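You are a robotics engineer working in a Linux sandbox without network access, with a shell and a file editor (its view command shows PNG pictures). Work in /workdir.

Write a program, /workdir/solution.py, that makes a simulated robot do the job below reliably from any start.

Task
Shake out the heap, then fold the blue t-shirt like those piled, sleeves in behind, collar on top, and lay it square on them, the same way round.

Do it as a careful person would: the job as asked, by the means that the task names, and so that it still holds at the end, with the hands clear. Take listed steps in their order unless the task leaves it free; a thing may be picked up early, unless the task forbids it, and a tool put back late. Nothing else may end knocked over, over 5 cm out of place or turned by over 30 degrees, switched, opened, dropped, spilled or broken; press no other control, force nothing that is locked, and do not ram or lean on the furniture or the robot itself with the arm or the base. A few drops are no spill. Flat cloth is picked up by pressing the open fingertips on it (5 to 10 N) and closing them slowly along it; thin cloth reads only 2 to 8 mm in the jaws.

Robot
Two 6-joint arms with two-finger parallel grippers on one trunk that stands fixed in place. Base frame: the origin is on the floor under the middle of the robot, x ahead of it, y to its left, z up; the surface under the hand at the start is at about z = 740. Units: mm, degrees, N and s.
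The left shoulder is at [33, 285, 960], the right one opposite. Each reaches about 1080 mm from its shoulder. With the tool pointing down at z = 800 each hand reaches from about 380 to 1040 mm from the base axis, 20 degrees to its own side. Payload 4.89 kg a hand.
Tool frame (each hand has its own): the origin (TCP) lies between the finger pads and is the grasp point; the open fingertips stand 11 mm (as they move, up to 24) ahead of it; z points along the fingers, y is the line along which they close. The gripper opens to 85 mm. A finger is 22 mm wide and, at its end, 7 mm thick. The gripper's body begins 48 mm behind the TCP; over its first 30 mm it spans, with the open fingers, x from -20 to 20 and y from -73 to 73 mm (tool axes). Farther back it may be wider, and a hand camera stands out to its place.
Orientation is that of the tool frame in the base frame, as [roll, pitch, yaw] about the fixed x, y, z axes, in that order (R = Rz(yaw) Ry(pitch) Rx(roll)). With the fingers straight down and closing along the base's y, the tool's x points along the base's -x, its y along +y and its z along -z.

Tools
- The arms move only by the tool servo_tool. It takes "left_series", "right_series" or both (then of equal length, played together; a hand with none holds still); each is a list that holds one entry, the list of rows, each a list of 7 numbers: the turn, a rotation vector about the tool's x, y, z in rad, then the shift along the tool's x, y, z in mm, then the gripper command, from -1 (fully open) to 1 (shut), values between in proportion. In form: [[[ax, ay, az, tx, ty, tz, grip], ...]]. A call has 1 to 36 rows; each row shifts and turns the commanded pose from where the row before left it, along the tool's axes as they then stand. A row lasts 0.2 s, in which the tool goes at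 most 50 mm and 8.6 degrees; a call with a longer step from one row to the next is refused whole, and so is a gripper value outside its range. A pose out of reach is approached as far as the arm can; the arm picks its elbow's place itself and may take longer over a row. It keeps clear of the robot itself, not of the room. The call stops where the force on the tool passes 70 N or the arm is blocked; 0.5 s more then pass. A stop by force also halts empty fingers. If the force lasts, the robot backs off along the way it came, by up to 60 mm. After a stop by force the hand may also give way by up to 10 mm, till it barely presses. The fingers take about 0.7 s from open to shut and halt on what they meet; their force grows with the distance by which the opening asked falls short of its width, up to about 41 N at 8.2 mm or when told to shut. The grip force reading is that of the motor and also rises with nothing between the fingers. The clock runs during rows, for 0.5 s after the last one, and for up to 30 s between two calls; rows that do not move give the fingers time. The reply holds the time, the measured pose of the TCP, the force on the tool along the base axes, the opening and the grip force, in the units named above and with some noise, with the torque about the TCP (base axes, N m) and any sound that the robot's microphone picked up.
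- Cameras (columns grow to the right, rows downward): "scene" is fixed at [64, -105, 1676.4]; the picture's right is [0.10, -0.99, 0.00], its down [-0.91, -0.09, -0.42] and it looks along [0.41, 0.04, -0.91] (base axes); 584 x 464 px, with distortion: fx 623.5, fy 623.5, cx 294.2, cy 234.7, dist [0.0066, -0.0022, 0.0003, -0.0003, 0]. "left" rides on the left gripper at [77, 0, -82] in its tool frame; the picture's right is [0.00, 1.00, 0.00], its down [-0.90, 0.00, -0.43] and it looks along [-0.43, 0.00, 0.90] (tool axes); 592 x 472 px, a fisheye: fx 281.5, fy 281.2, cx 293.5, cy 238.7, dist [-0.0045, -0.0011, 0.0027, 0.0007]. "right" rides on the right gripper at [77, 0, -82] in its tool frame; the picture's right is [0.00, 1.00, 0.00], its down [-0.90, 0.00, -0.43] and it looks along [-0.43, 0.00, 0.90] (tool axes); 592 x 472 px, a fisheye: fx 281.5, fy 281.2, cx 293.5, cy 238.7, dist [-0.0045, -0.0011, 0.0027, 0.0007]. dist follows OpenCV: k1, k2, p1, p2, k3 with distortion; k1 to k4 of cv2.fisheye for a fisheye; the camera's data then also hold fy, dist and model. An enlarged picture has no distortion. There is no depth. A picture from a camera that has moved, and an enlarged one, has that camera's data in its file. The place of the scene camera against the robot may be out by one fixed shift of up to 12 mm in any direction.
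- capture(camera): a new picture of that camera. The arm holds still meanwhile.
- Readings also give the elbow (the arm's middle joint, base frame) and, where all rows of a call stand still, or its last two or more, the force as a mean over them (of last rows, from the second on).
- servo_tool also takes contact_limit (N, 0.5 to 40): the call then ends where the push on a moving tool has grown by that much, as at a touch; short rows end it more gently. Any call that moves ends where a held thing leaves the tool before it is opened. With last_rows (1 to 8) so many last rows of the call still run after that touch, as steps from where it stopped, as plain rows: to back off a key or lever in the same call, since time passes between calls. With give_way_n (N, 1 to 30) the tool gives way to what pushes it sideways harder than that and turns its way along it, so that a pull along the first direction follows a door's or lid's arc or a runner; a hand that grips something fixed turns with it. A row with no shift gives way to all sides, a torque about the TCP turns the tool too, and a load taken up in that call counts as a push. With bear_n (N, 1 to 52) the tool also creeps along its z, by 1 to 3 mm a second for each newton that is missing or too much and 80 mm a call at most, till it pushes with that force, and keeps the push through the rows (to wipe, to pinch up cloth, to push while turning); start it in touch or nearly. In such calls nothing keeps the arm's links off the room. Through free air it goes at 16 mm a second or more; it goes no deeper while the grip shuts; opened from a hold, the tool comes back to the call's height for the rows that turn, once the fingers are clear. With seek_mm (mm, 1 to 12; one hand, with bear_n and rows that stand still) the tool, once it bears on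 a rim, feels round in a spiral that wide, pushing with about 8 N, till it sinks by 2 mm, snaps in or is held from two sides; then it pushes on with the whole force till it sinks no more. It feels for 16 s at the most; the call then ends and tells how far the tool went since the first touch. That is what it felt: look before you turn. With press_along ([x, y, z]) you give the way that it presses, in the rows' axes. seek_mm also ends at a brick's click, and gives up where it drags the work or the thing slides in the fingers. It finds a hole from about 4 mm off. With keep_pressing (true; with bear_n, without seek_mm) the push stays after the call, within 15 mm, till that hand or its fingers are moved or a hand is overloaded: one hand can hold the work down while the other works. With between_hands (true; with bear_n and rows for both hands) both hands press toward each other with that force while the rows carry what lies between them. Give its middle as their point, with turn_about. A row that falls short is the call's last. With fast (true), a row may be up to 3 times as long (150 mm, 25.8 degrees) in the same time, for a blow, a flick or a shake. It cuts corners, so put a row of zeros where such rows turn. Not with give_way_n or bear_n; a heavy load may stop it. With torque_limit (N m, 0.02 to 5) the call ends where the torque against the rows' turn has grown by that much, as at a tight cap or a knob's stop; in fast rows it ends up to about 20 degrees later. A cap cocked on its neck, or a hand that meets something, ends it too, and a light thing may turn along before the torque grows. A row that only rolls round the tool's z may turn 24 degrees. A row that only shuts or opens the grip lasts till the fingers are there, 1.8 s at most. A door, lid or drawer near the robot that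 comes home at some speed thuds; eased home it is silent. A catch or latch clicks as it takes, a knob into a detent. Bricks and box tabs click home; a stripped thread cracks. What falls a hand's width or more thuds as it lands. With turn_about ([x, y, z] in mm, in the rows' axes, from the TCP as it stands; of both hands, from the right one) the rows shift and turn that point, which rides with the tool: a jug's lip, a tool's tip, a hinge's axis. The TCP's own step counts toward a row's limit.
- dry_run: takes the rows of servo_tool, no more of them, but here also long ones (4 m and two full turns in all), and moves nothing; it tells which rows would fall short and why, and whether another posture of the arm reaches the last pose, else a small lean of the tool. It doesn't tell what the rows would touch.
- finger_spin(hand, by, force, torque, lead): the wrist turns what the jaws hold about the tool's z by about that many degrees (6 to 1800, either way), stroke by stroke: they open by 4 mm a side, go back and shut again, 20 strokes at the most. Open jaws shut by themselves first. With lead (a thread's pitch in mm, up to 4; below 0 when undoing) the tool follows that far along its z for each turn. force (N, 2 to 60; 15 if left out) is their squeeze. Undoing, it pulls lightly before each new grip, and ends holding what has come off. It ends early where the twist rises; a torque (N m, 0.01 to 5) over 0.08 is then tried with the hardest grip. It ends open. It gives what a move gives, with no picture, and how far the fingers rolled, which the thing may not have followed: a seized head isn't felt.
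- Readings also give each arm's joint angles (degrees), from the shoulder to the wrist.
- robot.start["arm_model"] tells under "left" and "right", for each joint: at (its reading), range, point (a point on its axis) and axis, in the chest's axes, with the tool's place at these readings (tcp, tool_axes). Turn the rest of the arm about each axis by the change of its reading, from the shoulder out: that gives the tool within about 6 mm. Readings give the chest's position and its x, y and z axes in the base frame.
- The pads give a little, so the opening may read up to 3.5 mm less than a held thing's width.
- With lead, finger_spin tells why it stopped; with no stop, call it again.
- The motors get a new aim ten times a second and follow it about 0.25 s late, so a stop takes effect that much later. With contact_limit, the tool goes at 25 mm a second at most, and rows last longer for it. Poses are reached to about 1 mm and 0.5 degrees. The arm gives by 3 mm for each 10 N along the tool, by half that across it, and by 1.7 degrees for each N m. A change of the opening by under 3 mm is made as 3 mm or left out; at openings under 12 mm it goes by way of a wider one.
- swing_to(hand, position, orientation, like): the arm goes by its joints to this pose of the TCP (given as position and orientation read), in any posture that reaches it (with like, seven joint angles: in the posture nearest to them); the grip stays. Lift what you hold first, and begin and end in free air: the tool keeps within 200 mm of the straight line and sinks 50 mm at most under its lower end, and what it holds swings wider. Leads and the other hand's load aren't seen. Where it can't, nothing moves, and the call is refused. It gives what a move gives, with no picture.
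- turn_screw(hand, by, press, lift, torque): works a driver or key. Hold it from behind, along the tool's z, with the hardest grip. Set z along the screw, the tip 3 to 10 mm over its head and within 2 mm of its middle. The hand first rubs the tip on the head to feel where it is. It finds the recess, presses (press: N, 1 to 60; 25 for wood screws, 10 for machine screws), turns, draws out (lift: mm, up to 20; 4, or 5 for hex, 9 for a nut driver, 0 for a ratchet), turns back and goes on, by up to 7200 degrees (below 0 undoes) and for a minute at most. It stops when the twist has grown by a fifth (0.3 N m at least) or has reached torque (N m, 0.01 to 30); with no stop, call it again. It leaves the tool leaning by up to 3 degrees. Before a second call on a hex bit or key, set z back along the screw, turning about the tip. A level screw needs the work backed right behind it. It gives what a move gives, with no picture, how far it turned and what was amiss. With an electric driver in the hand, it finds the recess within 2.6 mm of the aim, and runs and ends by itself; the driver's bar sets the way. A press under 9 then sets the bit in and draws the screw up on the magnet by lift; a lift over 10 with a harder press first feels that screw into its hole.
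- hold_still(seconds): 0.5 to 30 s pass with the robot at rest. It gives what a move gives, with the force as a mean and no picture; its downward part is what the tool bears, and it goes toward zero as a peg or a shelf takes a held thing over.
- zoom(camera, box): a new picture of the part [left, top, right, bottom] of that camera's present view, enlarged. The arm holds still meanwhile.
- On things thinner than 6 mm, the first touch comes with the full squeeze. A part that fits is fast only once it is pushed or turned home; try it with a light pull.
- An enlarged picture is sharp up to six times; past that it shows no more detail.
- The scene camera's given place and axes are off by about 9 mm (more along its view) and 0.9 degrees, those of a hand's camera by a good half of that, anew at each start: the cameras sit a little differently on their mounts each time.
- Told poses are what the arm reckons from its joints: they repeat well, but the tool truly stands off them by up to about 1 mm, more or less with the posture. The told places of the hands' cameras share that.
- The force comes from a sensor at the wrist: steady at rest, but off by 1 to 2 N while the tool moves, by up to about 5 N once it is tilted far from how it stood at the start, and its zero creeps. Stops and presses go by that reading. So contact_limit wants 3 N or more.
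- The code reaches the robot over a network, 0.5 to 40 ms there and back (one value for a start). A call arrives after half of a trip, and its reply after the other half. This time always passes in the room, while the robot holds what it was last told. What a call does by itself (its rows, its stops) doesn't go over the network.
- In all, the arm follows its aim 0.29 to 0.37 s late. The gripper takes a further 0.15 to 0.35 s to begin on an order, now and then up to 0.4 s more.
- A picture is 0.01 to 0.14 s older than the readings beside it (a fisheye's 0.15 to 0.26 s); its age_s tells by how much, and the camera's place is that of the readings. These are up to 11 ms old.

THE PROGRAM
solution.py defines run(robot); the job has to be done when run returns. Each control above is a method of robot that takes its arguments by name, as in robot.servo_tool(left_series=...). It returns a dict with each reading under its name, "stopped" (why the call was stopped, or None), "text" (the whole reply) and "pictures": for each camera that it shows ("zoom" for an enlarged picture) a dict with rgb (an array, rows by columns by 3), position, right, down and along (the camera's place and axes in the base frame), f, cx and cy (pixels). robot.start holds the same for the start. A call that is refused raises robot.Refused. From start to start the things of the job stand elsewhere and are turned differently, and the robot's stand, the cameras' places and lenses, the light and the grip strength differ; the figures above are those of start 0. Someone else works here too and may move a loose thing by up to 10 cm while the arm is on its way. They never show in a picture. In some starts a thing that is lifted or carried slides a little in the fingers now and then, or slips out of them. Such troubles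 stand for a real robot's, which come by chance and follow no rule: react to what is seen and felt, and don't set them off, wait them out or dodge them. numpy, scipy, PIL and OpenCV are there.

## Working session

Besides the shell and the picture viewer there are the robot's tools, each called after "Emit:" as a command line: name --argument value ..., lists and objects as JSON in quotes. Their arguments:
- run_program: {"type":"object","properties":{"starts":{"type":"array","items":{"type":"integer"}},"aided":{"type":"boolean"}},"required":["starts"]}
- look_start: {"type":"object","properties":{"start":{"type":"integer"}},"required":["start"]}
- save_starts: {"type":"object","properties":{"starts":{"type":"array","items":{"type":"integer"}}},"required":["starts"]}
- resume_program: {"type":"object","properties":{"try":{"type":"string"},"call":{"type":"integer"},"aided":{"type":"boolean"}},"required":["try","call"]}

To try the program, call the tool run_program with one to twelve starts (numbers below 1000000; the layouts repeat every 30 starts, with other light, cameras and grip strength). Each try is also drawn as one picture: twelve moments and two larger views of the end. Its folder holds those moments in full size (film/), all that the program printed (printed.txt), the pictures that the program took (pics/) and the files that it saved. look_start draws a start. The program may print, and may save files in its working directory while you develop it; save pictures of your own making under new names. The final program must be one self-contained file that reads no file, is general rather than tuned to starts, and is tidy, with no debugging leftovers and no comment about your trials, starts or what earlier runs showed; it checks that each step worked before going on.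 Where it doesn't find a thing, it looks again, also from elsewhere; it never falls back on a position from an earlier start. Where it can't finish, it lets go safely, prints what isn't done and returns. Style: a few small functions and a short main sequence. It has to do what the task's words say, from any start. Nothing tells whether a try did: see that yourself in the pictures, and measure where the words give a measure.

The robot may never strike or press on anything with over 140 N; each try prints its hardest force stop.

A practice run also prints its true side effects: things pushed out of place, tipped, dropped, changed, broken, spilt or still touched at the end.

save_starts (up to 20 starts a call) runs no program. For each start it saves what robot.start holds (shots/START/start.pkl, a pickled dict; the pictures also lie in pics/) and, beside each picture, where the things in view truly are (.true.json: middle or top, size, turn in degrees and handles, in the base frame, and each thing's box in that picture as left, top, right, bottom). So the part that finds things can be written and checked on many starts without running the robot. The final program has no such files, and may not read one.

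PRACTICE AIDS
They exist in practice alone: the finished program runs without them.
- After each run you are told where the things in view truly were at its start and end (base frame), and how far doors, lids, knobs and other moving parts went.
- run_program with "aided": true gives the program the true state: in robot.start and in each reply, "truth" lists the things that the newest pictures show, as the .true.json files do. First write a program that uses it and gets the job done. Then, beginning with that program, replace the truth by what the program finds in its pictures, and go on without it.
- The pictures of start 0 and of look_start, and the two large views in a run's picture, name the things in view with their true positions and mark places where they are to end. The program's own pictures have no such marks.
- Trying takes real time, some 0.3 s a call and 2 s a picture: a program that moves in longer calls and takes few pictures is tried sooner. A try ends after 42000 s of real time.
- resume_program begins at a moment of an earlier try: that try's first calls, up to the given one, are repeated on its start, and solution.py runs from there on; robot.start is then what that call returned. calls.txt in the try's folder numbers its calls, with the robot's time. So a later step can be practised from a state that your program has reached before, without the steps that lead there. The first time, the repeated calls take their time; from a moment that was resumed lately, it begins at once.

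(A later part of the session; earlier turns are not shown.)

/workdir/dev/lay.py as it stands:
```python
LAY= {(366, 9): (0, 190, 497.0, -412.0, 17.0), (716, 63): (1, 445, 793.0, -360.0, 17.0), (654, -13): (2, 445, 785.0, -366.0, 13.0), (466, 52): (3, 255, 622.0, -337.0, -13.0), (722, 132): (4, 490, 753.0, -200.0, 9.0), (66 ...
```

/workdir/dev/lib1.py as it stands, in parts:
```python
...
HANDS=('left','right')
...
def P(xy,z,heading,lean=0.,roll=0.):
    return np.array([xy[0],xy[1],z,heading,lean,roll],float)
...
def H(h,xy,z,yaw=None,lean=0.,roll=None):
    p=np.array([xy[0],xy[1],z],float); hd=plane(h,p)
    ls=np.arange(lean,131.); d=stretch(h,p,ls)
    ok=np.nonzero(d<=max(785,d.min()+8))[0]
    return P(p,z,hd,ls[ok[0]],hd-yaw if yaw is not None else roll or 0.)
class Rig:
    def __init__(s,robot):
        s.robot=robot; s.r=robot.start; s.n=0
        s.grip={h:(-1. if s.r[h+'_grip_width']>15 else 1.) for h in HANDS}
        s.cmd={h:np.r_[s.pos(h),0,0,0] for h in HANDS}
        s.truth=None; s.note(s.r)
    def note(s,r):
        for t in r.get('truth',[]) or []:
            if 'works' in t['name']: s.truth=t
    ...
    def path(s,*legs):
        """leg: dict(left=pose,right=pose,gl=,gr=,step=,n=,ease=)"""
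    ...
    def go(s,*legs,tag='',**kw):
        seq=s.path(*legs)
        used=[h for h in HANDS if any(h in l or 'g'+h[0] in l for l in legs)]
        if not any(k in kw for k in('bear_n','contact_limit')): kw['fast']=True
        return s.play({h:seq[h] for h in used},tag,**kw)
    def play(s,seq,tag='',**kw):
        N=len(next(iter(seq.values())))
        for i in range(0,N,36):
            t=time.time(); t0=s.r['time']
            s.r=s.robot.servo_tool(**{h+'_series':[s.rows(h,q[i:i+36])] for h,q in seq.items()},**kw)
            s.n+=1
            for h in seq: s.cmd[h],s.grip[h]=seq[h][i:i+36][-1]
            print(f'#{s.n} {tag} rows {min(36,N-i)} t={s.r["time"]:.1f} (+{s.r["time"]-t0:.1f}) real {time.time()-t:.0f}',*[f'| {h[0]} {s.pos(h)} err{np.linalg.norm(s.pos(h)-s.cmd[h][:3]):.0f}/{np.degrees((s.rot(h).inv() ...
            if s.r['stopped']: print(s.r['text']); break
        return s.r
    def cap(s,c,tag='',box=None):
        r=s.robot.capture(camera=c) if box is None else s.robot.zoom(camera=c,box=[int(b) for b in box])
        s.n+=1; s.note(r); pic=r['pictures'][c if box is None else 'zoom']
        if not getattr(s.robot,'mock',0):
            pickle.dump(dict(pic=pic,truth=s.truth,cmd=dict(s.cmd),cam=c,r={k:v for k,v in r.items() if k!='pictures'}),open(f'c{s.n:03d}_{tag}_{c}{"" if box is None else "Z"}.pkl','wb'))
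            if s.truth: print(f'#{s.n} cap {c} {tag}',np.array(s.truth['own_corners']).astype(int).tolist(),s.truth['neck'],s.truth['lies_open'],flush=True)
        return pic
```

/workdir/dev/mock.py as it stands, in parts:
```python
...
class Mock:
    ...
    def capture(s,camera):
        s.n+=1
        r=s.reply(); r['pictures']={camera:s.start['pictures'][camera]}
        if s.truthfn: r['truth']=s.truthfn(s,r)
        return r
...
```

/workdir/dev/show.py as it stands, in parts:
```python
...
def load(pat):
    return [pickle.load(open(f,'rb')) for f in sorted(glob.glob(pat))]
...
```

```bash
cd /workdir; cat dev/mock.py dev/m2.py dev/kin.py dev/geo.py dev/show.py dev/lay.py
```

```text
import pickle,sys,json,numpy as np
sys.path.insert(0,'/workdir/dev')
from kin import *
def segdist(a,b,c,d):
    t=np.linspace(0,1,12)[:,None]
    return np.linalg.norm((a+(b-a)*t)[:,None]-(c+(d-c)*t)[None],axis=2).min()
class Mock:
    mock=True
    class Refused(Exception): pass
    def __init__(s,start,truthfn=None):
        s.start=pickle.load(open(f'/workdir/shots/{start}/start.pkl','rb'))
        s.start['truth']=sum([json.load(open(f'/workdir/shots/{start}/pics/000_{c}.true.json'))['things'] for c in('scene','left','right')],[])
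        s.arm={h:Arm(s.start['arm_model'][h]) for h in('left','right')}
        s.q={h:s.arm[h].at.copy() for h in s.arm}; s.t=0; s.g={h:-1 for h in s.arm}; s.truthfn=truthfn; s.issues=[]; s.n=0
    def reply(s):
        r=dict(time=round(s.t,1),stopped=None,text='',pictures={})
        for h in s.arm:
            x,R,_,_=s.arm[h].fk(s.q[h])
            r[h+'_position']=list(x); r[h+'_orientation']=list(Rot.from_matrix(R).as_euler('xyz',degrees=True))
            r[h+'_force']=[0,0,0]; r[h+'_grip_width']=max(4,(1-s.g[h])*42.5); r[h+'_grasp_force']=0
            r[h+'_joint angles']=list(np.degrees(np.insert(s.q[h],2,0)))
        return r
    def caps(s,h):
        x,R,P,A=s.arm[h].fk(s.q[h]); z=R[:,2]; w=55 if s.g[h]<0.5 else 45
        return [(P[2],P[3],42),(P[3],P[4],45),(P[4]+(P[4]-P[5])*.4,P[5],45),(P[5]-z*50,x-z*140,45),(x-z*100+R[:,1]*(w-30),x-z*100-R[:,1]*(w-30),35),(x-z*60+R[:,1]*(w-10),x-z*60-R[:,1]*(w-10),18),(x+R@[77,0,-92],x+R@[77,0,-100],22),(x,x-z*50,8)]
    def servo_tool(s,left_series=None,right_series=None,fast=False,**kw):
        s.n+=1
        ser={h:v[0] for h,v in(('left',left_series),('right',right_series)) if v}
        T={h:s.arm[h].fk(s.q[h])[:2] for h in ser}; k=3 if fast else 1; bad={}
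        N=len(next(iter(ser.values()))); assert N<=36
        for i in range(N):
            for h in ser:
                r=np.array(ser[h][i]); p,R=T[h]
                if np.linalg.norm(r[3:6])>50*k or np.degrees(np.linalg.norm(r[:3]))>8.6*k: bad[h+' step']=(i,r.round(2).tolist())
                T[h]=p+R@r[3:6],R@Rot.from_rotvec(r[:3]).as_matrix()
                q,e,P=s.arm[h].ik(*T[h],s.q[h])
                if np.degrees(np.abs(q-s.q[h]).max())>34: bad[h+' speed']=(i,np.degrees(q-s.q[h]).round().tolist())
                s.q[h]=q; s.g[h]=r[6]
                if e>2: bad[h+' reach']=(i,round(e),T[h][0].round().tolist(),np.degrees(q).round().tolist())
                low=[min(a[2],b[2])-w for a,b,w in s.caps(h)[:-1]]
                if min(low)<745: bad[h+' low']=(i,np.round(low).tolist())
            L,Rr=s.caps('left'),s.caps('right')
            d=min((segdist(a,b,c,e)-w-v,j,k2) for j,(a,b,w) in enumerate(L) for k2,(c,e,v) in enumerate(Rr))
            if d[0]<15 and d[0]<bad.get('near',(0,(99,)))[1][0]: bad['near']=(i,d)
            s.t+=.2
        s.t+=.5
        if bad: s.issues.append((s.n,bad)); print('   !!!',bad)
        return s.reply()
    def capture(s,camera):
        s.n+=1
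        r=s.reply(); r['pictures']={camera:s.start['pictures'][camera]}
        if s.truthfn: r['truth']=s.truthfn(s,r)
        return r
    def zoom(s,camera,box):
        r=s.capture(camera); r['pictures']['zoom']=r['pictures'][camera]; return r
import sys; sys.path.insert(0,'/workdir'); sys.path.insert(0,'/workdir/dev')
from mock import *
import solution
def tf(m,r):
    l,rr=np.array(r['left_position']),np.array(r['right_position'])
    if m.g['left']<0: t=rr; oc=[t-[0,0,410],t-[20,20,580],t-[0,0,490],t-[0,0,100]]
    else: t=l; oc=[t-[40,0,470],t,t-[0,0,600],t-[20,0,850]]
    return [dict(name='works',own_corners=oc,neck=t,lies_open=0)]
for s in map(int,sys.argv[1:]):
    m=Mock(s,tf); solution.run(m)
import numpy as np
from scipy.spatial.transform import Rotation as Rot
class Arm:
    def __init__(s,m,chest=(0,0,960)):
        k=[0,1,3,4,5,6]
        s.at=np.radians(np.array(m['at'])[k]); s.rng=np.radians(np.array(m['range'])[k])
        s.pt=np.array(m['point'])[k]+chest; s.ax=np.array(m['axis'])[k]; s.ax/=np.linalg.norm(s.ax,axis=1)[:,None]
        s.tcp=np.array(m['tcp'])+chest; s.R=Rot.from_matrix(np.array(m['tool_axes']).T).as_matrix()
    def fk(s,q):
        R=np.eye(3);t=np.zeros(3);P=[];A=[]
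        for i in range(6):
            P.append(R@s.pt[i]+t);A.append(R@s.ax[i])
            r=Rot.from_rotvec(s.ax[i]*(q[i]-s.at[i])).as_matrix()
            t=t+R@(s.pt[i]-r@s.pt[i]);R=R@r
        return R@s.tcp+t,R@s.R,np.array(P),np.array(A)
    def ik(s,p,R,q,it=40):
        q=q.copy()
        for _ in range(it):
            x,Q,P,A=s.fk(q)
            e=np.r_[p-x,300*Rot.from_matrix(R@Q.T).as_rotvec()]
            if np.abs(e).max()<.2:break
            J=np.vstack([np.cross(A,x-P).T,300*A.T])
            d=np.linalg.solve(J.T@J+100*np.eye(6),J.T@e); d*=min(1,.3/np.abs(d).max())
            q=np.clip(q+d,s.rng[:,0],s.rng[:,1])
        return q,np.abs(e).max(),P
import numpy as np, cv2
def project(pic, P):
    d=np.asarray(P,float)-pic['position']
    x,y,z=d@pic['right'],d@pic['down'],d@pic['along']
    k=pic.get('dist'); fy=pic.get('fy',pic['f'])
    if pic.get('model')=='fisheye':
        r=np.hypot(x,y)+1e-9; t=np.arctan2(r,z); t2=t*t
        s=t*(1+t2*(k[0]+t2*(k[1]+t2*(k[2]+t2*k[3]))))/r
        a,b=x*s,y*s; ok=t<1.15
    else:
        ok=z>1; z=np.maximum(z,1); a,b=x/z,y/z
        if k is not None:
            r2=a*a+b*b; ok=ok&(r2<1.5); g=1+r2*(k[0]+r2*(k[1]+r2*k[4]))
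            a,b=a*g+2*k[2]*a*b+k[3]*(r2+2*a*a), b*g+k[2]*(r2+2*b*b)+2*k[3]*a*b
    u,v=pic['cx']+pic['f']*a,pic['cy']+fy*b
    h,w=pic['rgb'].shape[:2]
    return u,v,ok&(u>=0)&(v>=0)&(u<=w-1)&(v<=h-1)
def ortho(pic,z=740,xr=(0,1300),yr=(-900,1100),res=2.):
    X,Y=np.meshgrid(np.arange(xr[1],xr[0],-res),np.arange(yr[1],yr[0],-res),indexing='ij')
    u,v,ok=project(pic,np.stack([X,Y,np.full(X.shape,z)],-1))
    im=cv2.remap(pic['rgb'],u.astype('f4'),v.astype('f4'),cv2.INTER_LINEAR); im[~ok]=0
    return im,ok
import pickle,glob,sys,cv2,numpy as np
sys.path.insert(0,'/workdir/dev')
from geo import *
def load(pat):
    return [pickle.load(open(f,'rb')) for f in sorted(glob.glob(pat))]
def tile(ims,cols,out='/workdir/out/m.png'):
    h=max(i.shape[0] for i in ims);w=max(i.shape[1] for i in ims)
    ims=[np.pad(i,((0,h-i.shape[0]),(0,w-i.shape[1]),(0,0))) for i in ims]
    while len(ims)%cols: ims.append(ims[0]*0)
    cv2.imwrite(out,np.vstack([np.hstack(ims[i:i+cols]) for i in range(0,len(ims),cols)]))
def label(im,t):
    im=np.ascontiguousarray(im); cv2.putText(im,str(t),(5,20),0,0.6,(0,255,255),2); return im
def marks(im,d,fn):
    if d.get('truth'):
        for i,p in enumerate(d['truth']['own_corners']+[d['truth']['neck']]):
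            u,v=fn(np.array(p)); cv2.circle(im,(int(u),int(v)),4,(0,0,255),1); cv2.putText(im,'ABCDN'[i],(int(u)+4,int(v)),0,.45,(0,0,255),1)
    return im
def top(d,res=2.,xr=(200,1100),yr=(-250,750),z=745):
    im,ok=ortho(d['pic'],z,xr,yr,res); im=im[:,:,::-1].copy()
    return marks(im,d,lambda p:((yr[1]-p[1])/res,(xr[1]-p[0])/res))
def raw(d,flip=True):
    im=d['pic']['rgb'][:,:,::-1]; h,w=im.shape[:2]
    if flip: im=im[::-1,::-1]
    def fn(p):
        u,v,_=project(d['pic'],p); return (w-1-u,h-1-v) if flip else (u,v)
    return marks(im.copy(),d,fn)
import json
def pics(run):
    out=[]
    for f in sorted(glob.glob(f'{run}/pics/*.png')):
        p={k:(np.array(v) if isinstance(v,list) else v) for k,v in json.load(open(f[:-3]+'json')).items()}
        p['rgb']=cv2.imread(f)[:,:,::-1].copy(); out.append(dict(pic=p,name=f.split('/')[-1][:-4]))
    return out
LAY= {(366, 9): (0, 190, 497.0, -412.0, 17.0), (716, 63): (1, 445, 793.0, -360.0, 17.0), (654, -13): (2, 445, 785.0, -366.0, 13.0), (466, 52): (3, 255, 622.0, -337.0, -13.0), (722, 132): (4, 490, 753.0, -200.0, 9.0), (662, 38): (5, 390, 685.0, -319.0, 11.0), (679, 63): (6, 440, 713.0, -365.0, 9.0), (436, 23): (7, 190, 502.0, -410.0, -12.0), (456, 23): (8, 300, 636.0, -359.0, 14.0), (538, 156): (9, 350, 652.0, -205.0, 2.0), (604, 39): (10, 390, 724.0, -276.0, 19.0), (418, 34): (11, 190, 548.0, -408.0, 19.0), (628, 112): (12, 380, 719.0, -312.0, -6.0), (545, 34): (13, 280, 631.0, -276.0, -1.0), (676, 209): (14, 445, 817.0, -107.0, -1.0), (395, -168): (15, 195, 532.0, -537.0, 5.0), (714, 80): (16, 445, 742.0, -363.0, 11.0), (403, -110): (17, 195, 559.0, -408.0, 2.0), (462, -51): (18, 200, 521.0, -439.0, -3.0), (534, -61): (19, 305, 656.0, -354.0, -9.0), (524, -74): (20, 295, 633.0, -411.0, 7.0), (488, 72): (21, 250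, 500.0, -349.0, -6.0), (480, -94): (22, 250, 601.0, -406.0, 19.0), (536, -70): (23, 290, 658.0, -343.0, -9.0), (402, -159): (24, 200, 459.0, -433.0, 11.0), (556, 79): (25, 350, 680.0, -337.0, 13.0), (356, -78): (26, 200, 430.0, -522.0, -3.0), (441, -71): (27, 245, 540.0, -422.0, -5.0), (457, -47): (28, 170, 549.0, -411.0, -16.0), (478, 27): (29, 300, 562.0, -308.0, 5.0)}
```

```bash
cd /workdir; ls runs/006_start5 runs/006_start5/film runs/006_start5/pics; cat runs/006_start5/calls.txt | cut -c1-150; ls pics | tail -20; cat shots/0/pics/000_scene.true.json | head -c 3000
```

```text
runs/006_start5:
calls.txt
film
film.png
pics
printed.txt
solution.py

runs/006_start5/film:
00_0s.png
01_9s.png
02_9s.png
03_17s.png
04_20s.png
05_27s.png
06_27s.png
07_27s.png
08_30s.png
09_37s.png
10_37s.png
11_37s.png

runs/006_start5/pics:
000_left.json
000_left.png
000_right.json
000_right.png
000_scene.json
000_scene.png
004_left.json
004_left.png
005_scene.json
005_scene.png
007_left.json
007_left.png
010_right.json
010_right.png
012_right.json
012_right.png
013_scene.json
013_scene.png
015_right.json
015_right.png
018_left.json
018_left.png
019_right.json
019_right.png
020_scene.json
020_scene.png
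022_left.json
022_left.png
023_right.json
023_right.png
024_scene.json
024_scene.png
027_left.json
027_left.png
028_right.json
028_right.png
029_scene.json
029_scene.png
030_zoom.json
030_zoom.png
031_zoom.json
031_zoom.png
1 1.8 s servo_tool
2 8.6 s servo_tool
3 8.6 s capture
4 8.6 s capture
5 9.6 s servo_tool
6 9.6 s capture
7 17.3 s servo_tool
8 17.3 s capture
9 19.5 s servo_tool
10 19.5 s capture
11 19.5 s capture
12 20.9 s servo_tool
13 20.9 s capture
14 26.9 s servo_tool
15 26.9 s capture
16 27.0 s capture
17 27.0 s capture
18 29.6 s servo_tool
19 29.6 s capture
20 29.6 s capture
21 29.6 s capture
22 36.9 s servo_tool
23 36.9 s capture
24 36.9 s capture
25 36.9 s capture
26 36.9 s zoom
27 37.0 s zoom
{"time_s": 0.0, "things": [{"name": "blue works t-shirt", "centre": [366.0, 9.0, 786.0], "corners": [[273.0, -69.0, 808.0], [453.0, -99.0, 755.0], [453.0, 98.0, 745.0], [329.0, 130.0, 749.0]], "top_z": 881.0, "own_corners": [[461.0, -40.0, 742.0], [431.0, -19.0, 741.0], [466.0, 42.0, 770.0], [464.0, 28.0, 744.0]], "lies_open": 0.13, "neck": [309.0, 35.0, 819.0], "box": [149, 235, 315, 372]}, {"name": "folded blue t-shirt", "centre": [497.0, -412.0, 777.0], "size": [286.0, 372.0, 20.0], "yaw": -73.0, "tilt": 0, "foot_top_z": [768.0, 787.0], "box": [406, 144, 593, 368]}, {"name": "folded blue t-shirt", "centre": [508.0, -404.0, 757.0], "size": [286.0, 372.0, 20.0], "yaw": -75.0, "tilt": 0, "foot_top_z": [744.0, 770.0], "box": [402, 158, 469, 365]}, {"name": "shirt board", "centre": [492.0, -410.0, 744.0], "size": [300.0, 405.0, 8.0], "yaw": -74.0, "tilt": 0, "foot_top_z": [740.0, 748.0], "box": [385, 134, 593, 398]}]}
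```

View /workdir/start0/pics/000_scene.png

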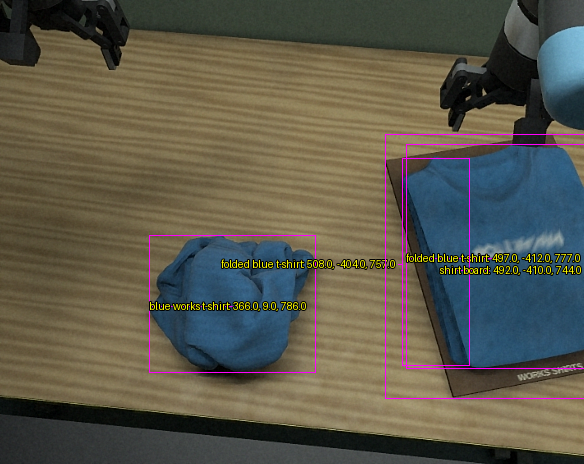

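View /workdir/runs/006_start5/film.png

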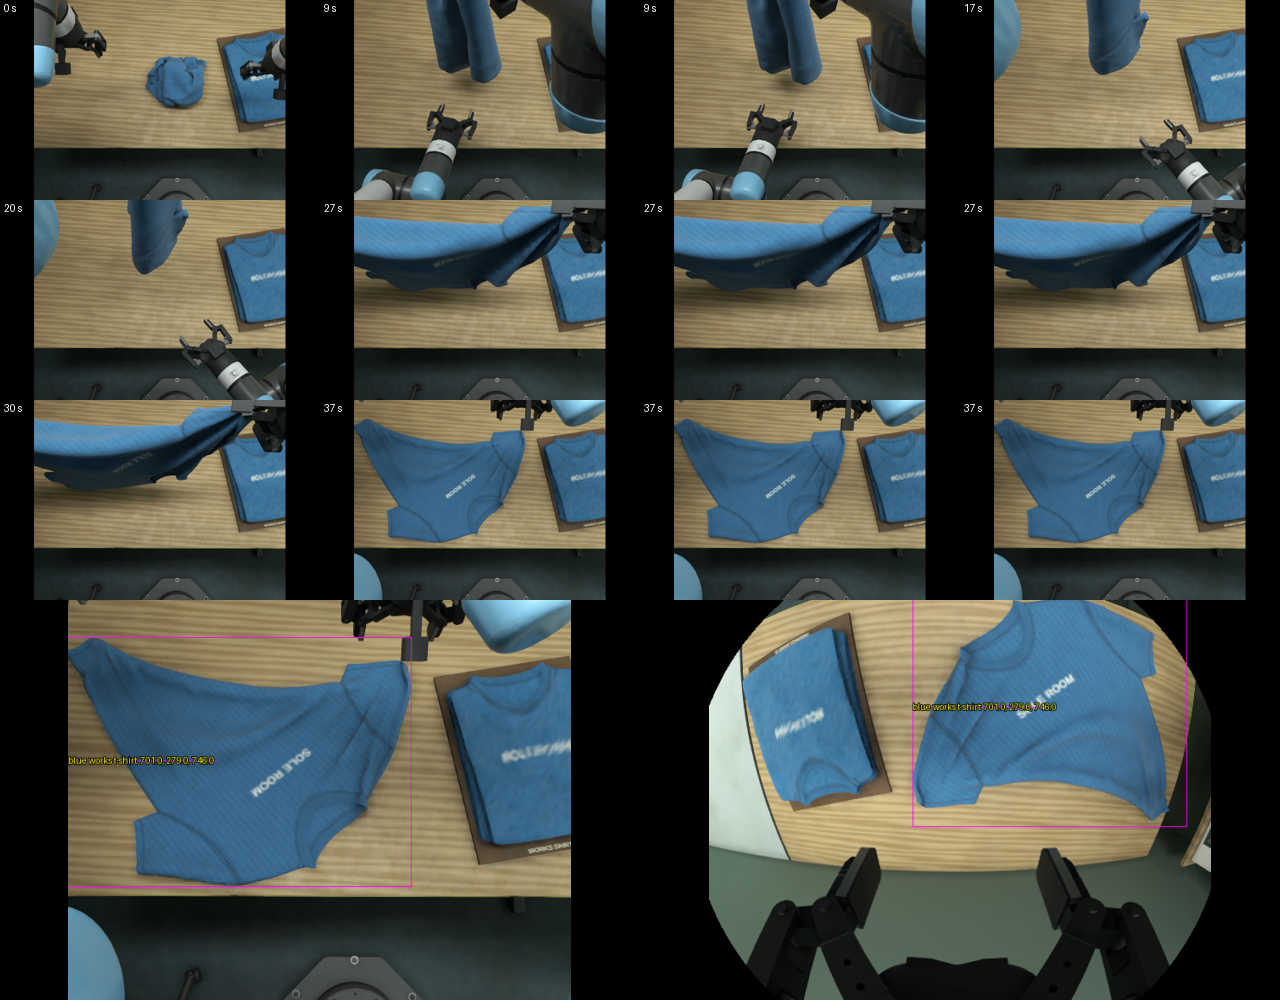

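View /workdir/runs/006_start3/film.png

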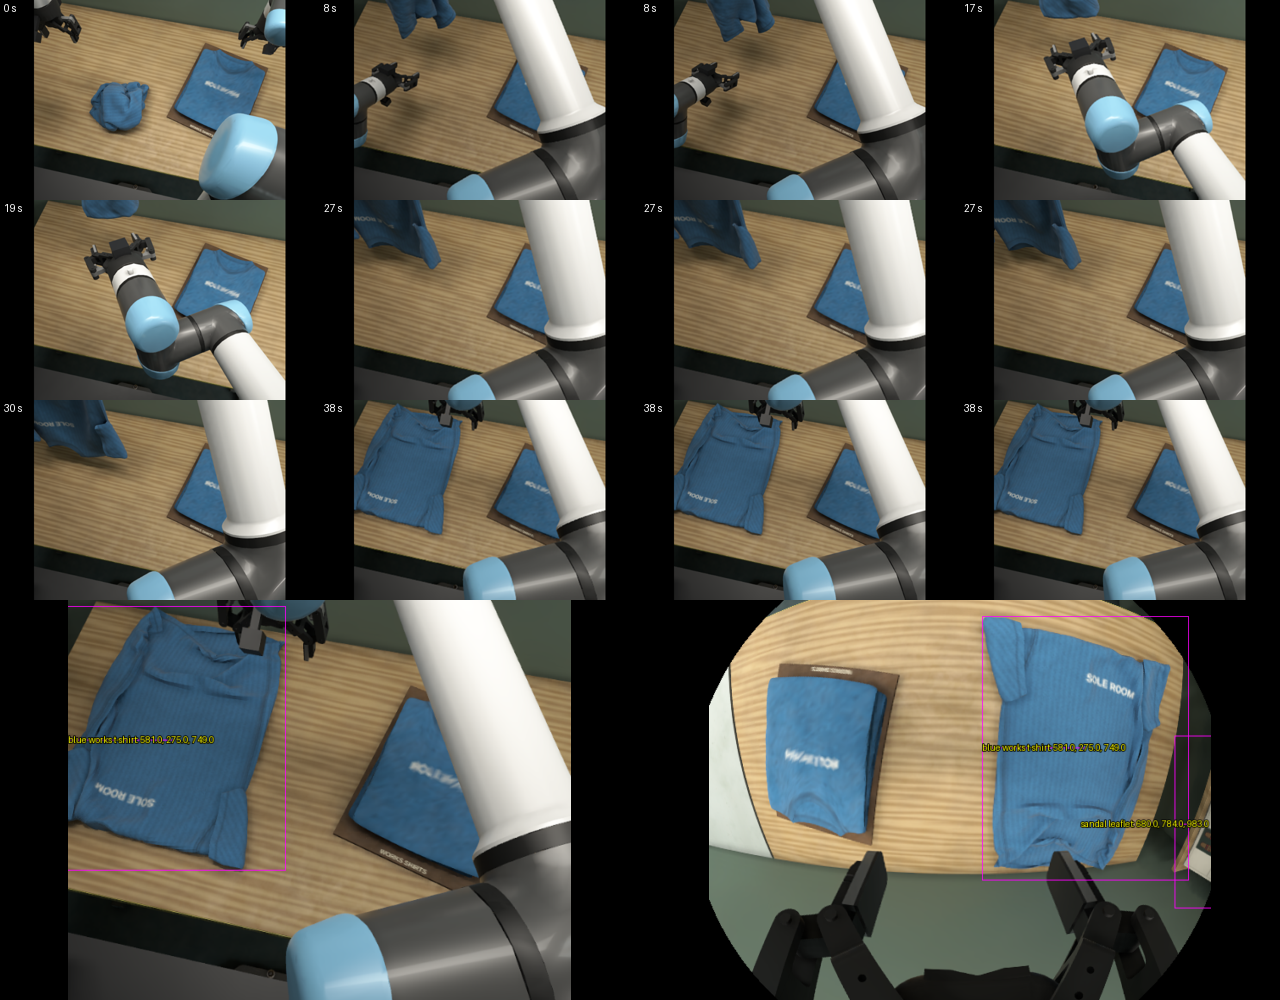

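```bash
cd /workdir; cut -c1-260 runs/006_start5/printed.txt; echo; cut -c1-400 runs/006_start19/printed.txt | tail -12; python3 - <<'E'
import json,glob,sys
sys.path.insert(0,'dev')
from lay import LAY
L={v[0]:v for v in LAY.values()}
for s in range(30):
    th={}
    for f in glob.glob(f'shots/{s}/pics/*.true.json'):
        for t in json.load(open(f))['things']:
            if 'shirt' not in t['name']: th[t['name']]=t['centre']
    print(L[s],th)
E
```

```text
start 5 diag
#1 over rows 6 t=1.8 (+1.8) real 5 | l [ 519.2  449.6 1099.5] err1/0 F[-0.1, 0.9, 0.1] w85.3 gf0.1 | r [661.9  38.2 910.1] err0/0 F[0.3, 0.4, 0.2] w85.3 gf0.0 
#2 lift rows 14 t=8.6 (+6.8) real 604 | l [502.7 184.  930.6] err1/0 F[-3.2, -0.2, 1.4] w85.3 gf0.1 | r [ 649.3  152.1 1460.1] err1/0 F[0.3, 3.0, -2.9] w8.5 gf23.6 
#5 near rows 2 t=9.6 (+1.0) real 86 | l [591.6 198.5 892.9] err1/1 F[-3.9, 0.1, 2.0] w85.3 gf0.1 
#7 swap rows 24 t=17.3 (+7.7) real 674 | l [ 649.2  150.6 1739.7] err1/0 F[-5.4, 1.0, 1.0] w2.4 gf23.8 | r [437.2   2.3 950. ] err1/0 F[0.5, 2.7, -0.2] w85.3 gf0.1 
#9 shake rows 7 t=19.5 (+2.2) real 139 | l [ 649.8  151.1 1740.9] err0/0 F[-5.4, 0.2, 0.8] w2.4 gf24.2 
#12 near rows 4 t=20.9 (+1.4) real 91 | r [ 576.    35.9 1094.9] err1/0 F[0.3, 3.2, -1.1] w85.3 gf0.0 
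span 641.0
#14 spread rows 19 t=26.9 (+6.0) real 323 | l [ 602.1  591.6 1329.6] err2/0 F[-0.5, -0.9, -1.1] w2.4 gf23.9 | r [ 599.6  -49.7 1329. ] err1/0 F[0.4, 2.8, -1.1] w1.7 gf23.5 
#18 shake rows 6 t=29.6 (+2.7) real 104 | l [ 599.4  591.2 1331.2] err1/0 F[-1.5, 0.0, -0.1] w2.4 gf23.7 | r [ 600.7  -49.5 1330.5] err1/0 F[0.3, 2.1, -1.0] w1.7 gf23.8 
#22 lay rows 24 t=36.9 (+7.3) real 248 | l [ 771.1  471.9 1129.6] err1/0 F[-0.6, 0.0, 0.1] w85.3 gf0.2 | r [ 720.    11.1 1130.4] err0/0 F[0.7, -0.3, -0.3] w85.3 gf0.1 

right_torque: [-0.17, -0.2, -0.01]
right_grip_width: 4.5
right_grasp_force: 8.9
right_joint angles: [19.3, 14.2, 0.0, 94.7, 118.1, 89.9, 109.0]
right_elbow: [156.9, -379.1, 1372.0]
left joints allow a turn about the tool's z of: [230.0, -110.0]
right joints allow a turn about the tool's z of: [60.0, -280.0]
the left forearm leant on something, up to 99 N
chest position: [-2.6, 0.6, 960.0]
chest axes: [[1.0, 0.0011, 0.0036], [-0.0011, 1.0, -0.0007], [-0.0036, 0.0007, 1.0]]
stops so far: 1
stopped in row 11 (left hand): the arm was blocked; the commanded pose is now the measured one
(0, 190, 497.0, -412.0, 17.0) {}
(1, 445, 793.0, -360.0, 17.0) {}
(2, 445, 785.0, -366.0, 13.0) {}
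(3, 255, 622.0, -337.0, -13.0) {}
(4, 490, 753.0, -200.0, 9.0) {}
(5, 390, 685.0, -319.0, 11.0) {}
(6, 440, 713.0, -365.0, 9.0) {}
(7, 190, 502.0, -410.0, -12.0) {}
(8, 300, 636.0, -359.0, 14.0) {}
(9, 350, 652.0, -205.0, 2.0) {}
(10, 390, 724.0, -276.0, 19.0) {}
(11, 190, 548.0, -408.0, 19.0) {}
(12, 380, 719.0, -312.0, -6.0) {}
(13, 280, 631.0, -276.0, -1.0) {}
(14, 445, 817.0, -107.0, -1.0) {}
(15, 195, 532.0, -537.0, 5.0) {}
(16, 445, 742.0, -363.0, 11.0) {}
(17, 195, 559.0, -408.0, 2.0) {}
(18, 200, 521.0, -439.0, -3.0) {}
(19, 305, 656.0, -354.0, -9.0) {}
(20, 295, 633.0, -411.0, 7.0) {}
(21, 250, 500.0, -349.0, -6.0) {}
(22, 250, 601.0, -406.0, 19.0) {}
(23, 290, 658.0, -343.0, -9.0) {}
(24, 200, 459.0, -433.0, 11.0) {}
(25, 350, 680.0, -337.0, 13.0) {}
(26, 200, 430.0, -522.0, -3.0) {}
(27, 245, 540.0, -422.0, -5.0) {}
(28, 170, 549.0, -411.0, -16.0) {}
(29, 300, 562.0, -308.0, 5.0) {}
```

```bash
cd /workdir; sed -i "s/if not getattr(s.robot,'mock',0):/if type(s.robot).__name__!='Mock':/" dev/lib1.py
python3 - <<'E'
s=open('/workdir/dev/lib1.py').read()
s=s.replace("print(f'#{s.n} {tag} rows","log(f'#{s.n} {tag} rows").replace("if s.truth: print(","if s.truth: log(").replace("print(s.r['text']); break","log(s.r['text']); break")
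s=s.replace("class Rig:","def log(*a,**k):\n    with open('log.txt','a') as f: print(*a,file=f)\nclass Rig:")
open('/workdir/dev/lib1.py','w').write(s)
E
cat > dev/e3.py <<'E'
def run(robot):
    g=Rig(robot); L,R=HANDS; T=[]
    log('begin',time.time())
    def cap(h,tag):
        r=robot.capture(camera=h); T.append((tag,h,r.get('truth')))
    g.go(dict(left=H(L,[600,260],1230,0),right=H(R,[600,-260],1230,0)))
    cap(L,'a'); cap(R,'a')
    g.go(dict(left=P([520,330],1250,60,25,-20),right=H(R,[680,-330],1150,0)))
    cap(L,'b'); cap(R,'b')
    g.go(dict(left=P([760,330],1200,50,20,-40),right=H(R,[520,-330],1150,60)))
    cap(L,'c'); cap(R,'c')
    pickle.dump(T,open('truth.pkl','wb')); log('end',time.time())
E
cat dev/lib1.py dev/lay.py dev/e3.py > solution.py; cd /tmp && python3 /workdir/dev/m2.py 0 4; tail -8 /tmp/log.txt
```

```text
#2  rows 6 t=2.8 (+1.7) real 0 | l [ 520.  330. 1250.] err0/0 F[0, 0, 0] w85.0 gf0 | r [ 680. -330. 1150.] err0/0 F[0, 0, 0] w85.0 gf0 
#3  rows 4 t=4.1 (+1.3) real 0 | l [ 760.  330. 1200.] err0/0 F[0, 0, 0] w85.0 gf0 | r [ 520. -330. 1150.] err0/0 F[0, 0, 0] w85.0 gf0 
end 1798473958.1986809
begin 1798473958.2032955
#1  rows 4 t=1.3 (+1.3) real 0 | l [ 599.9  260.  1230.2] err0/0 F[0, 0, 0] w85.0 gf0 | r [ 599.8 -260.  1230.2] err0/0 F[0, 0, 0] w85.0 gf0 
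#2  rows 6 t=3.0 (+1.7) real 0 | l [ 520.  330. 1250.] err0/0 F[0, 0, 0] w85.0 gf0 | r [ 680. -330. 1150.] err0/0 F[0, 0, 0] w85.0 gf0 
#3  rows 4 t=4.3 (+1.3) real 0 | l [ 760.  330. 1200.] err0/0 F[0, 0, 0] w85.0 gf0 | r [ 520. -330. 1150.] err0/0 F[0, 0, 0] w85.0 gf0 
end 1798473958.2443779
```

Emit:
run_program --starts '[0,1,2,3,4,5,6,7,8,9]' --aided true

```text
start 0: the program ran to its end; ended at 6 s after 9 calls; force stops 0; side effects: none; picture: runs/007_start0/film.png
truly, at the start (base frame, mm): blue works t-shirt middle [366.0, 9.0, 786.0], its own corners (two of the hem, then the upper outer ends) [[461.0, -40.0, 742.0], [431.0, -19.0, 741.0], [466.0, 42.0, 770.0], [464.0, 28.0, 744.0]], the middle of its top edge [309.0, 35.0, 819.0], 13% lying open; folded blue t-shirt middle [497.0, -412.0, 777.0], turned -73.0 degrees; folded blue t-shirt middle [508.0, -404.0, 757.0], turned -75.0 degrees; shirt board middle [492.0, -410.0, 744.0], turned -74.0 degrees
truly, at the end (base frame, mm): blue works t-shirt middle [366.0, 9.0, 786.0], its own corners (two of the hem, then the upper outer ends) [[461.0, -40.0, 742.0], [431.0, -19.0, 741.0], [466.0, 42.0, 770.0], [464.0, 28.0, 744.0]], the middle of its top edge [309.0, 35.0, 819.0], 13% lying open; folded blue t-shirt middle [497.0, -412.0, 777.0], turned -73.0 degrees; folded blue t-shirt middle [508.0, -404.0, 757.0], turned -75.0 degrees; shirt board middle [492.0, -410.0, 744.0], turned -74.0 degrees

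start 1: the program ran to its end; ended at 5 s after 9 calls; force stops 0; side effects: none; picture: runs/007_start1/film.png
truly, at the start (base frame, mm): blue works t-shirt middle [716.0, 63.0, 786.0], its own corners (two of the hem, then the upper outer ends) [[823.0, 53.0, 742.0], [787.0, 60.0, 741.0], [797.0, 131.0, 770.0], [800.0, 117.0, 744.0]], the middle of its top edge [654.0, 66.0, 819.0], 12% lying open; folded blue t-shirt middle [793.0, -360.0, 777.0], turned -73.0 degrees; folded blue t-shirt middle [804.0, -352.0, 757.0], turned -75.0 degrees; shirt board middle [787.0, -358.0, 744.0], turned -74.0 degrees
truly, at the end (base frame, mm): blue works t-shirt middle [716.0, 63.0, 786.0], its own corners (two of the hem, then the upper outer ends) [[823.0, 53.0, 742.0], [787.0, 60.0, 741.0], [797.0, 131.0, 770.0], [800.0, 117.0, 744.0]], the middle of its top edge [654.0, 66.0, 819.0], 12% lying open

start 2: the program ran to its end; ended at 5 s after 9 calls; force stops 0; side effects: none; picture: runs/007_start2/film.png
truly, at the start (base frame, mm): blue works t-shirt middle [654.0, -13.0, 786.0], its own corners (two of the hem, then the upper outer ends) [[743.0, -73.0, 742.0], [715.0, -49.0, 741.0], [757.0, 8.0, 770.0], [754.0, -6.0, 744.0]], the middle of its top edge [601.0, 20.0, 818.0], 12% lying open; folded blue t-shirt middle [785.0, -366.0, 777.0], turned -77.0 degrees; folded blue t-shirt middle [797.0, -353.0, 757.0], turned -80.0 degrees
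truly, at the end (base frame, mm): blue works t-shirt middle [654.0, -13.0, 786.0], its own corners (two of the hem, then the upper outer ends) [[743.0, -73.0, 742.0], [715.0, -49.0, 741.0], [757.0, 8.0, 770.0], [754.0, -6.0, 744.0]], the middle of its top edge [601.0, 20.0, 818.0], 12% lying open

start 3: the program ran to its end; ended at 5 s after 9 calls; force stops 0; side effects: none; picture: runs/007_start3/film.png
truly, at the start (base frame, mm): blue works t-shirt middle [466.0, 52.0, 786.0], its own corners (two of the hem, then the upper outer ends) [[569.0, 27.0, 742.0], [535.0, 39.0, 741.0], [555.0, 107.0, 770.0], [556.0, 93.0, 744.0]], the middle of its top edge [404.0, 64.0, 819.0], 13% lying open; folded blue t-shirt middle [622.0, -337.0, 777.0], turned -103.0 degrees; folded blue t-shirt middle [637.0, -332.0, 757.0], turned -106.0 degrees; shirt board middle [618.0, -332.0, 744.0], turned -105.0 degrees
truly, at the end (base frame, mm): blue works t-shirt middle [466.0, 52.0, 786.0], its own corners (two of the hem, then the upper outer ends) [[569.0, 27.0, 742.0], [535.0, 39.0, 741.0], [555.0, 107.0, 770.0], [556.0, 93.0, 744.0]], the middle of its top edge [404.0, 64.0, 819.0], 13% lying open; folded blue t-shirt middle [622.0, -337.0, 777.0], turned -103.0 degrees; folded blue t-shirt middle [637.0, -332.0, 757.0], turned -106.0 degrees; shirt board middle [618.0, -332.0, 744.0], turned -105.0 degrees

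start 4: the program ran to its end; ended at 7 s after 9 calls; force stops 0; side effects: none; picture: runs/007_start4/film.png
truly, at the start (base frame, mm): blue works t-shirt middle [722.0, 132.0, 786.0], its own corners (two of the hem, then the upper outer ends) [[810.0, 72.0, 742.0], [783.0, 95.0, 741.0], [825.0, 152.0, 770.0], [822.0, 139.0, 744.0]], the middle of its top edge [669.0, 165.0, 819.0], 12% lying open; folded blue t-shirt middle [753.0, -200.0, 777.0], turned -81.0 degrees; folded blue t-shirt middle [766.0, -184.0, 757.0], turned -83.0 degrees; shirt board middle [748.0, -197.0, 744.0], turned -82.0 degrees
truly, at the end (base frame, mm): blue works t-shirt middle [722.0, 132.0, 786.0], its own corners (two of the hem, then the upper outer ends) [[810.0, 72.0, 742.0], [783.0, 95.0, 741.0], [825.0, 152.0, 770.0], [822.0, 139.0, 744.0]], the middle of its top edge [669.0, 165.0, 819.0], 12% lying open

start 5: the program ran to its end; ended at 6 s after 9 calls; force stops 0; side effects: none; picture: runs/007_start5/film.png
truly, at the start (base frame, mm): blue works t-shirt middle [662.0, 38.0, 786.0], its own corners (two of the hem, then the upper outer ends) [[756.0, -13.0, 742.0], [726.0, 8.0, 741.0], [762.0, 69.0, 770.0], [760.0, 55.0, 744.0]], the middle of its top edge [606.0, 65.0, 819.0], 12% lying open; folded blue t-shirt middle [685.0, -319.0, 777.0], turned -79.0 degrees; folded blue t-shirt middle [698.0, -305.0, 757.0], turned -81.0 degrees; shirt board middle [680.0, -316.0, 744.0], turned -80.0 degrees
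truly, at the end (base frame, mm): blue works t-shirt middle [662.0, 38.0, 786.0], its own corners (two of the hem, then the upper outer ends) [[756.0, -13.0, 742.0], [726.0, 8.0, 741.0], [762.0, 69.0, 770.0], [760.0, 55.0, 744.0]], the middle of its top edge [606.0, 65.0, 819.0], 12% lying open; folded blue t-shirt middle [685.0, -319.0, 777.0], turned -79.0 degrees; folded blue t-shirt middle [698.0, -305.0, 757.0], turned -81.0 degrees; shirt board middle [680.0, -316.0, 744.0], turned -80.0 degrees

start 6: the program ran to its end; ended at 6 s after 9 calls; force stops 0; side effects: none; picture: runs/007_start6/film.png
truly, at the start (base frame, mm): blue works t-shirt middle [679.0, 63.0, 786.0], its own corners (two of the hem, then the upper outer ends) [[779.0, 25.0, 742.0], [746.0, 42.0, 741.0], [774.0, 107.0, 770.0], [774.0, 93.0, 744.0]], the middle of its top edge [620.0, 82.0, 819.0], 13% lying open; folded blue t-shirt middle [713.0, -365.0, 777.0], turned -81.0 degrees; folded blue t-shirt middle [727.0, -349.0, 757.0], turned -83.0 degrees; shirt board middle [708.0, -362.0, 744.0], turned -82.0 degrees
truly, at the end (base frame, mm): blue works t-shirt middle [679.0, 63.0, 786.0], its own corners (two of the hem, then the upper outer ends) [[779.0, 25.0, 742.0], [746.0, 42.0, 741.0], [774.0, 107.0, 770.0], [774.0, 93.0, 744.0]], the middle of its top edge [620.0, 82.0, 819.0], 13% lying open; folded blue t-shirt middle [713.0, -365.0, 777.0], turned -81.0 degrees; folded blue t-shirt middle [727.0, -349.0, 757.0], turned -83.0 degrees; shirt board middle [708.0, -362.0, 744.0], turned -82.0 degrees

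start 7: the program ran to its end; ended at 6 s after 9 calls; force stops 0; side effects: none; picture: runs/007_start7/film.png
truly, at the start (base frame, mm): blue works t-shirt middle [436.0, 23.0, 786.0], its own corners (two of the hem, then the upper outer ends) [[539.0, -6.0, 742.0], [505.0, 8.0, 741.0], [528.0, 75.0, 770.0], [529.0, 61.0, 744.0]], the middle of its top edge [376.0, 38.0, 819.0], 12% lying open; folded blue t-shirt middle [502.0, -410.0, 777.0], turned -102.0 degrees; folded blue t-shirt middle [517.0, -407.0, 757.0], turned -104.0 degrees; shirt board middle [498.0, -406.0, 744.0], turned -103.0 degrees
truly, at the end (base frame, mm): blue works t-shirt middle [436.0, 23.0, 786.0], its own corners (two of the hem, then the upper outer ends) [[539.0, -6.0, 742.0], [505.0, 8.0, 741.0], [528.0, 75.0, 770.0], [529.0, 61.0, 744.0]], the middle of its top edge [376.0, 38.0, 819.0], 12% lying open; folded blue t-shirt middle [502.0, -410.0, 777.0], turned -102.0 degrees; folded blue t-shirt middle [517.0, -407.0, 757.0], turned -104.0 degrees; shirt board middle [498.0, -406.0, 744.0], turned -103.0 degrees

start 8: the program ran to its end; ended at 5 s after 9 calls; force stops 0; side effects: none; picture: runs/007_start8/film.png
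truly, at the start (base frame, mm): blue works t-shirt middle [456.0, 23.0, 786.0], its own corners (two of the hem, then the upper outer ends) [[553.0, -23.0, 742.0], [522.0, -4.0, 741.0], [555.0, 59.0, 770.0], [553.0, 45.0, 744.0]], the middle of its top edge [399.0, 46.0, 819.0], 12% lying open; folded blue t-shirt middle [636.0, -359.0, 777.0], turned -76.0 degrees; folded blue t-shirt middle [649.0, -348.0, 757.0], turned -79.0 degrees; shirt board middle [631.0, -357.0, 744.0], turned -78.0 degrees
truly, at the end (base frame, mm): blue works t-shirt middle [456.0, 23.0, 786.0], its own corners (two of the hem, then the upper outer ends) [[553.0, -23.0, 742.0], [522.0, -4.0, 741.0], [555.0, 59.0, 770.0], [553.0, 45.0, 744.0]], the middle of its top edge [399.0, 46.0, 819.0], 12% lying open; folded blue t-shirt middle [636.0, -359.0, 777.0], turned -76.0 degrees; folded blue t-shirt middle [649.0, -348.0, 757.0], turned -79.0 degrees; shirt board middle [631.0, -357.0, 744.0], turned -78.0 degrees

start 9: the program ran to its end; ended at 6 s after 9 calls; force stops 0; side effects: none; picture: runs/007_start9/film.png
truly, at the start (base frame, mm): blue works t-shirt middle [538.0, 156.0, 786.0], its own corners (two of the hem, then the upper outer ends) [[614.0, 80.0, 742.0], [591.0, 109.0, 741.0], [643.0, 157.0, 770.0], [637.0, 144.0, 744.0]], the middle of its top edge [492.0, 198.0, 819.0], 12% lying open; folded blue t-shirt middle [652.0, -205.0, 777.0], turned -88.0 degrees; folded blue t-shirt middle [669.0, -199.0, 757.0], turned -91.0 degrees; shirt board middle [648.0, -201.0, 744.0], turned -89.0 degrees
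truly, at the end (base frame, mm): blue works t-shirt middle [538.0, 156.0, 786.0], its own corners (two of the hem, then the upper outer ends) [[614.0, 80.0, 742.0], [591.0, 109.0, 741.0], [643.0, 157.0, 770.0], [637.0, 144.0, 744.0]], the middle of its top edge [492.0, 198.0, 819.0], 12% lying open; folded blue t-shirt middle [652.0, -205.0, 777.0], turned -88.0 degrees; folded blue t-shirt middle [669.0, -199.0, 757.0], turned -91.0 degrees; shirt board middle [648.0, -201.0, 744.0], turned -89.0 degrees
```

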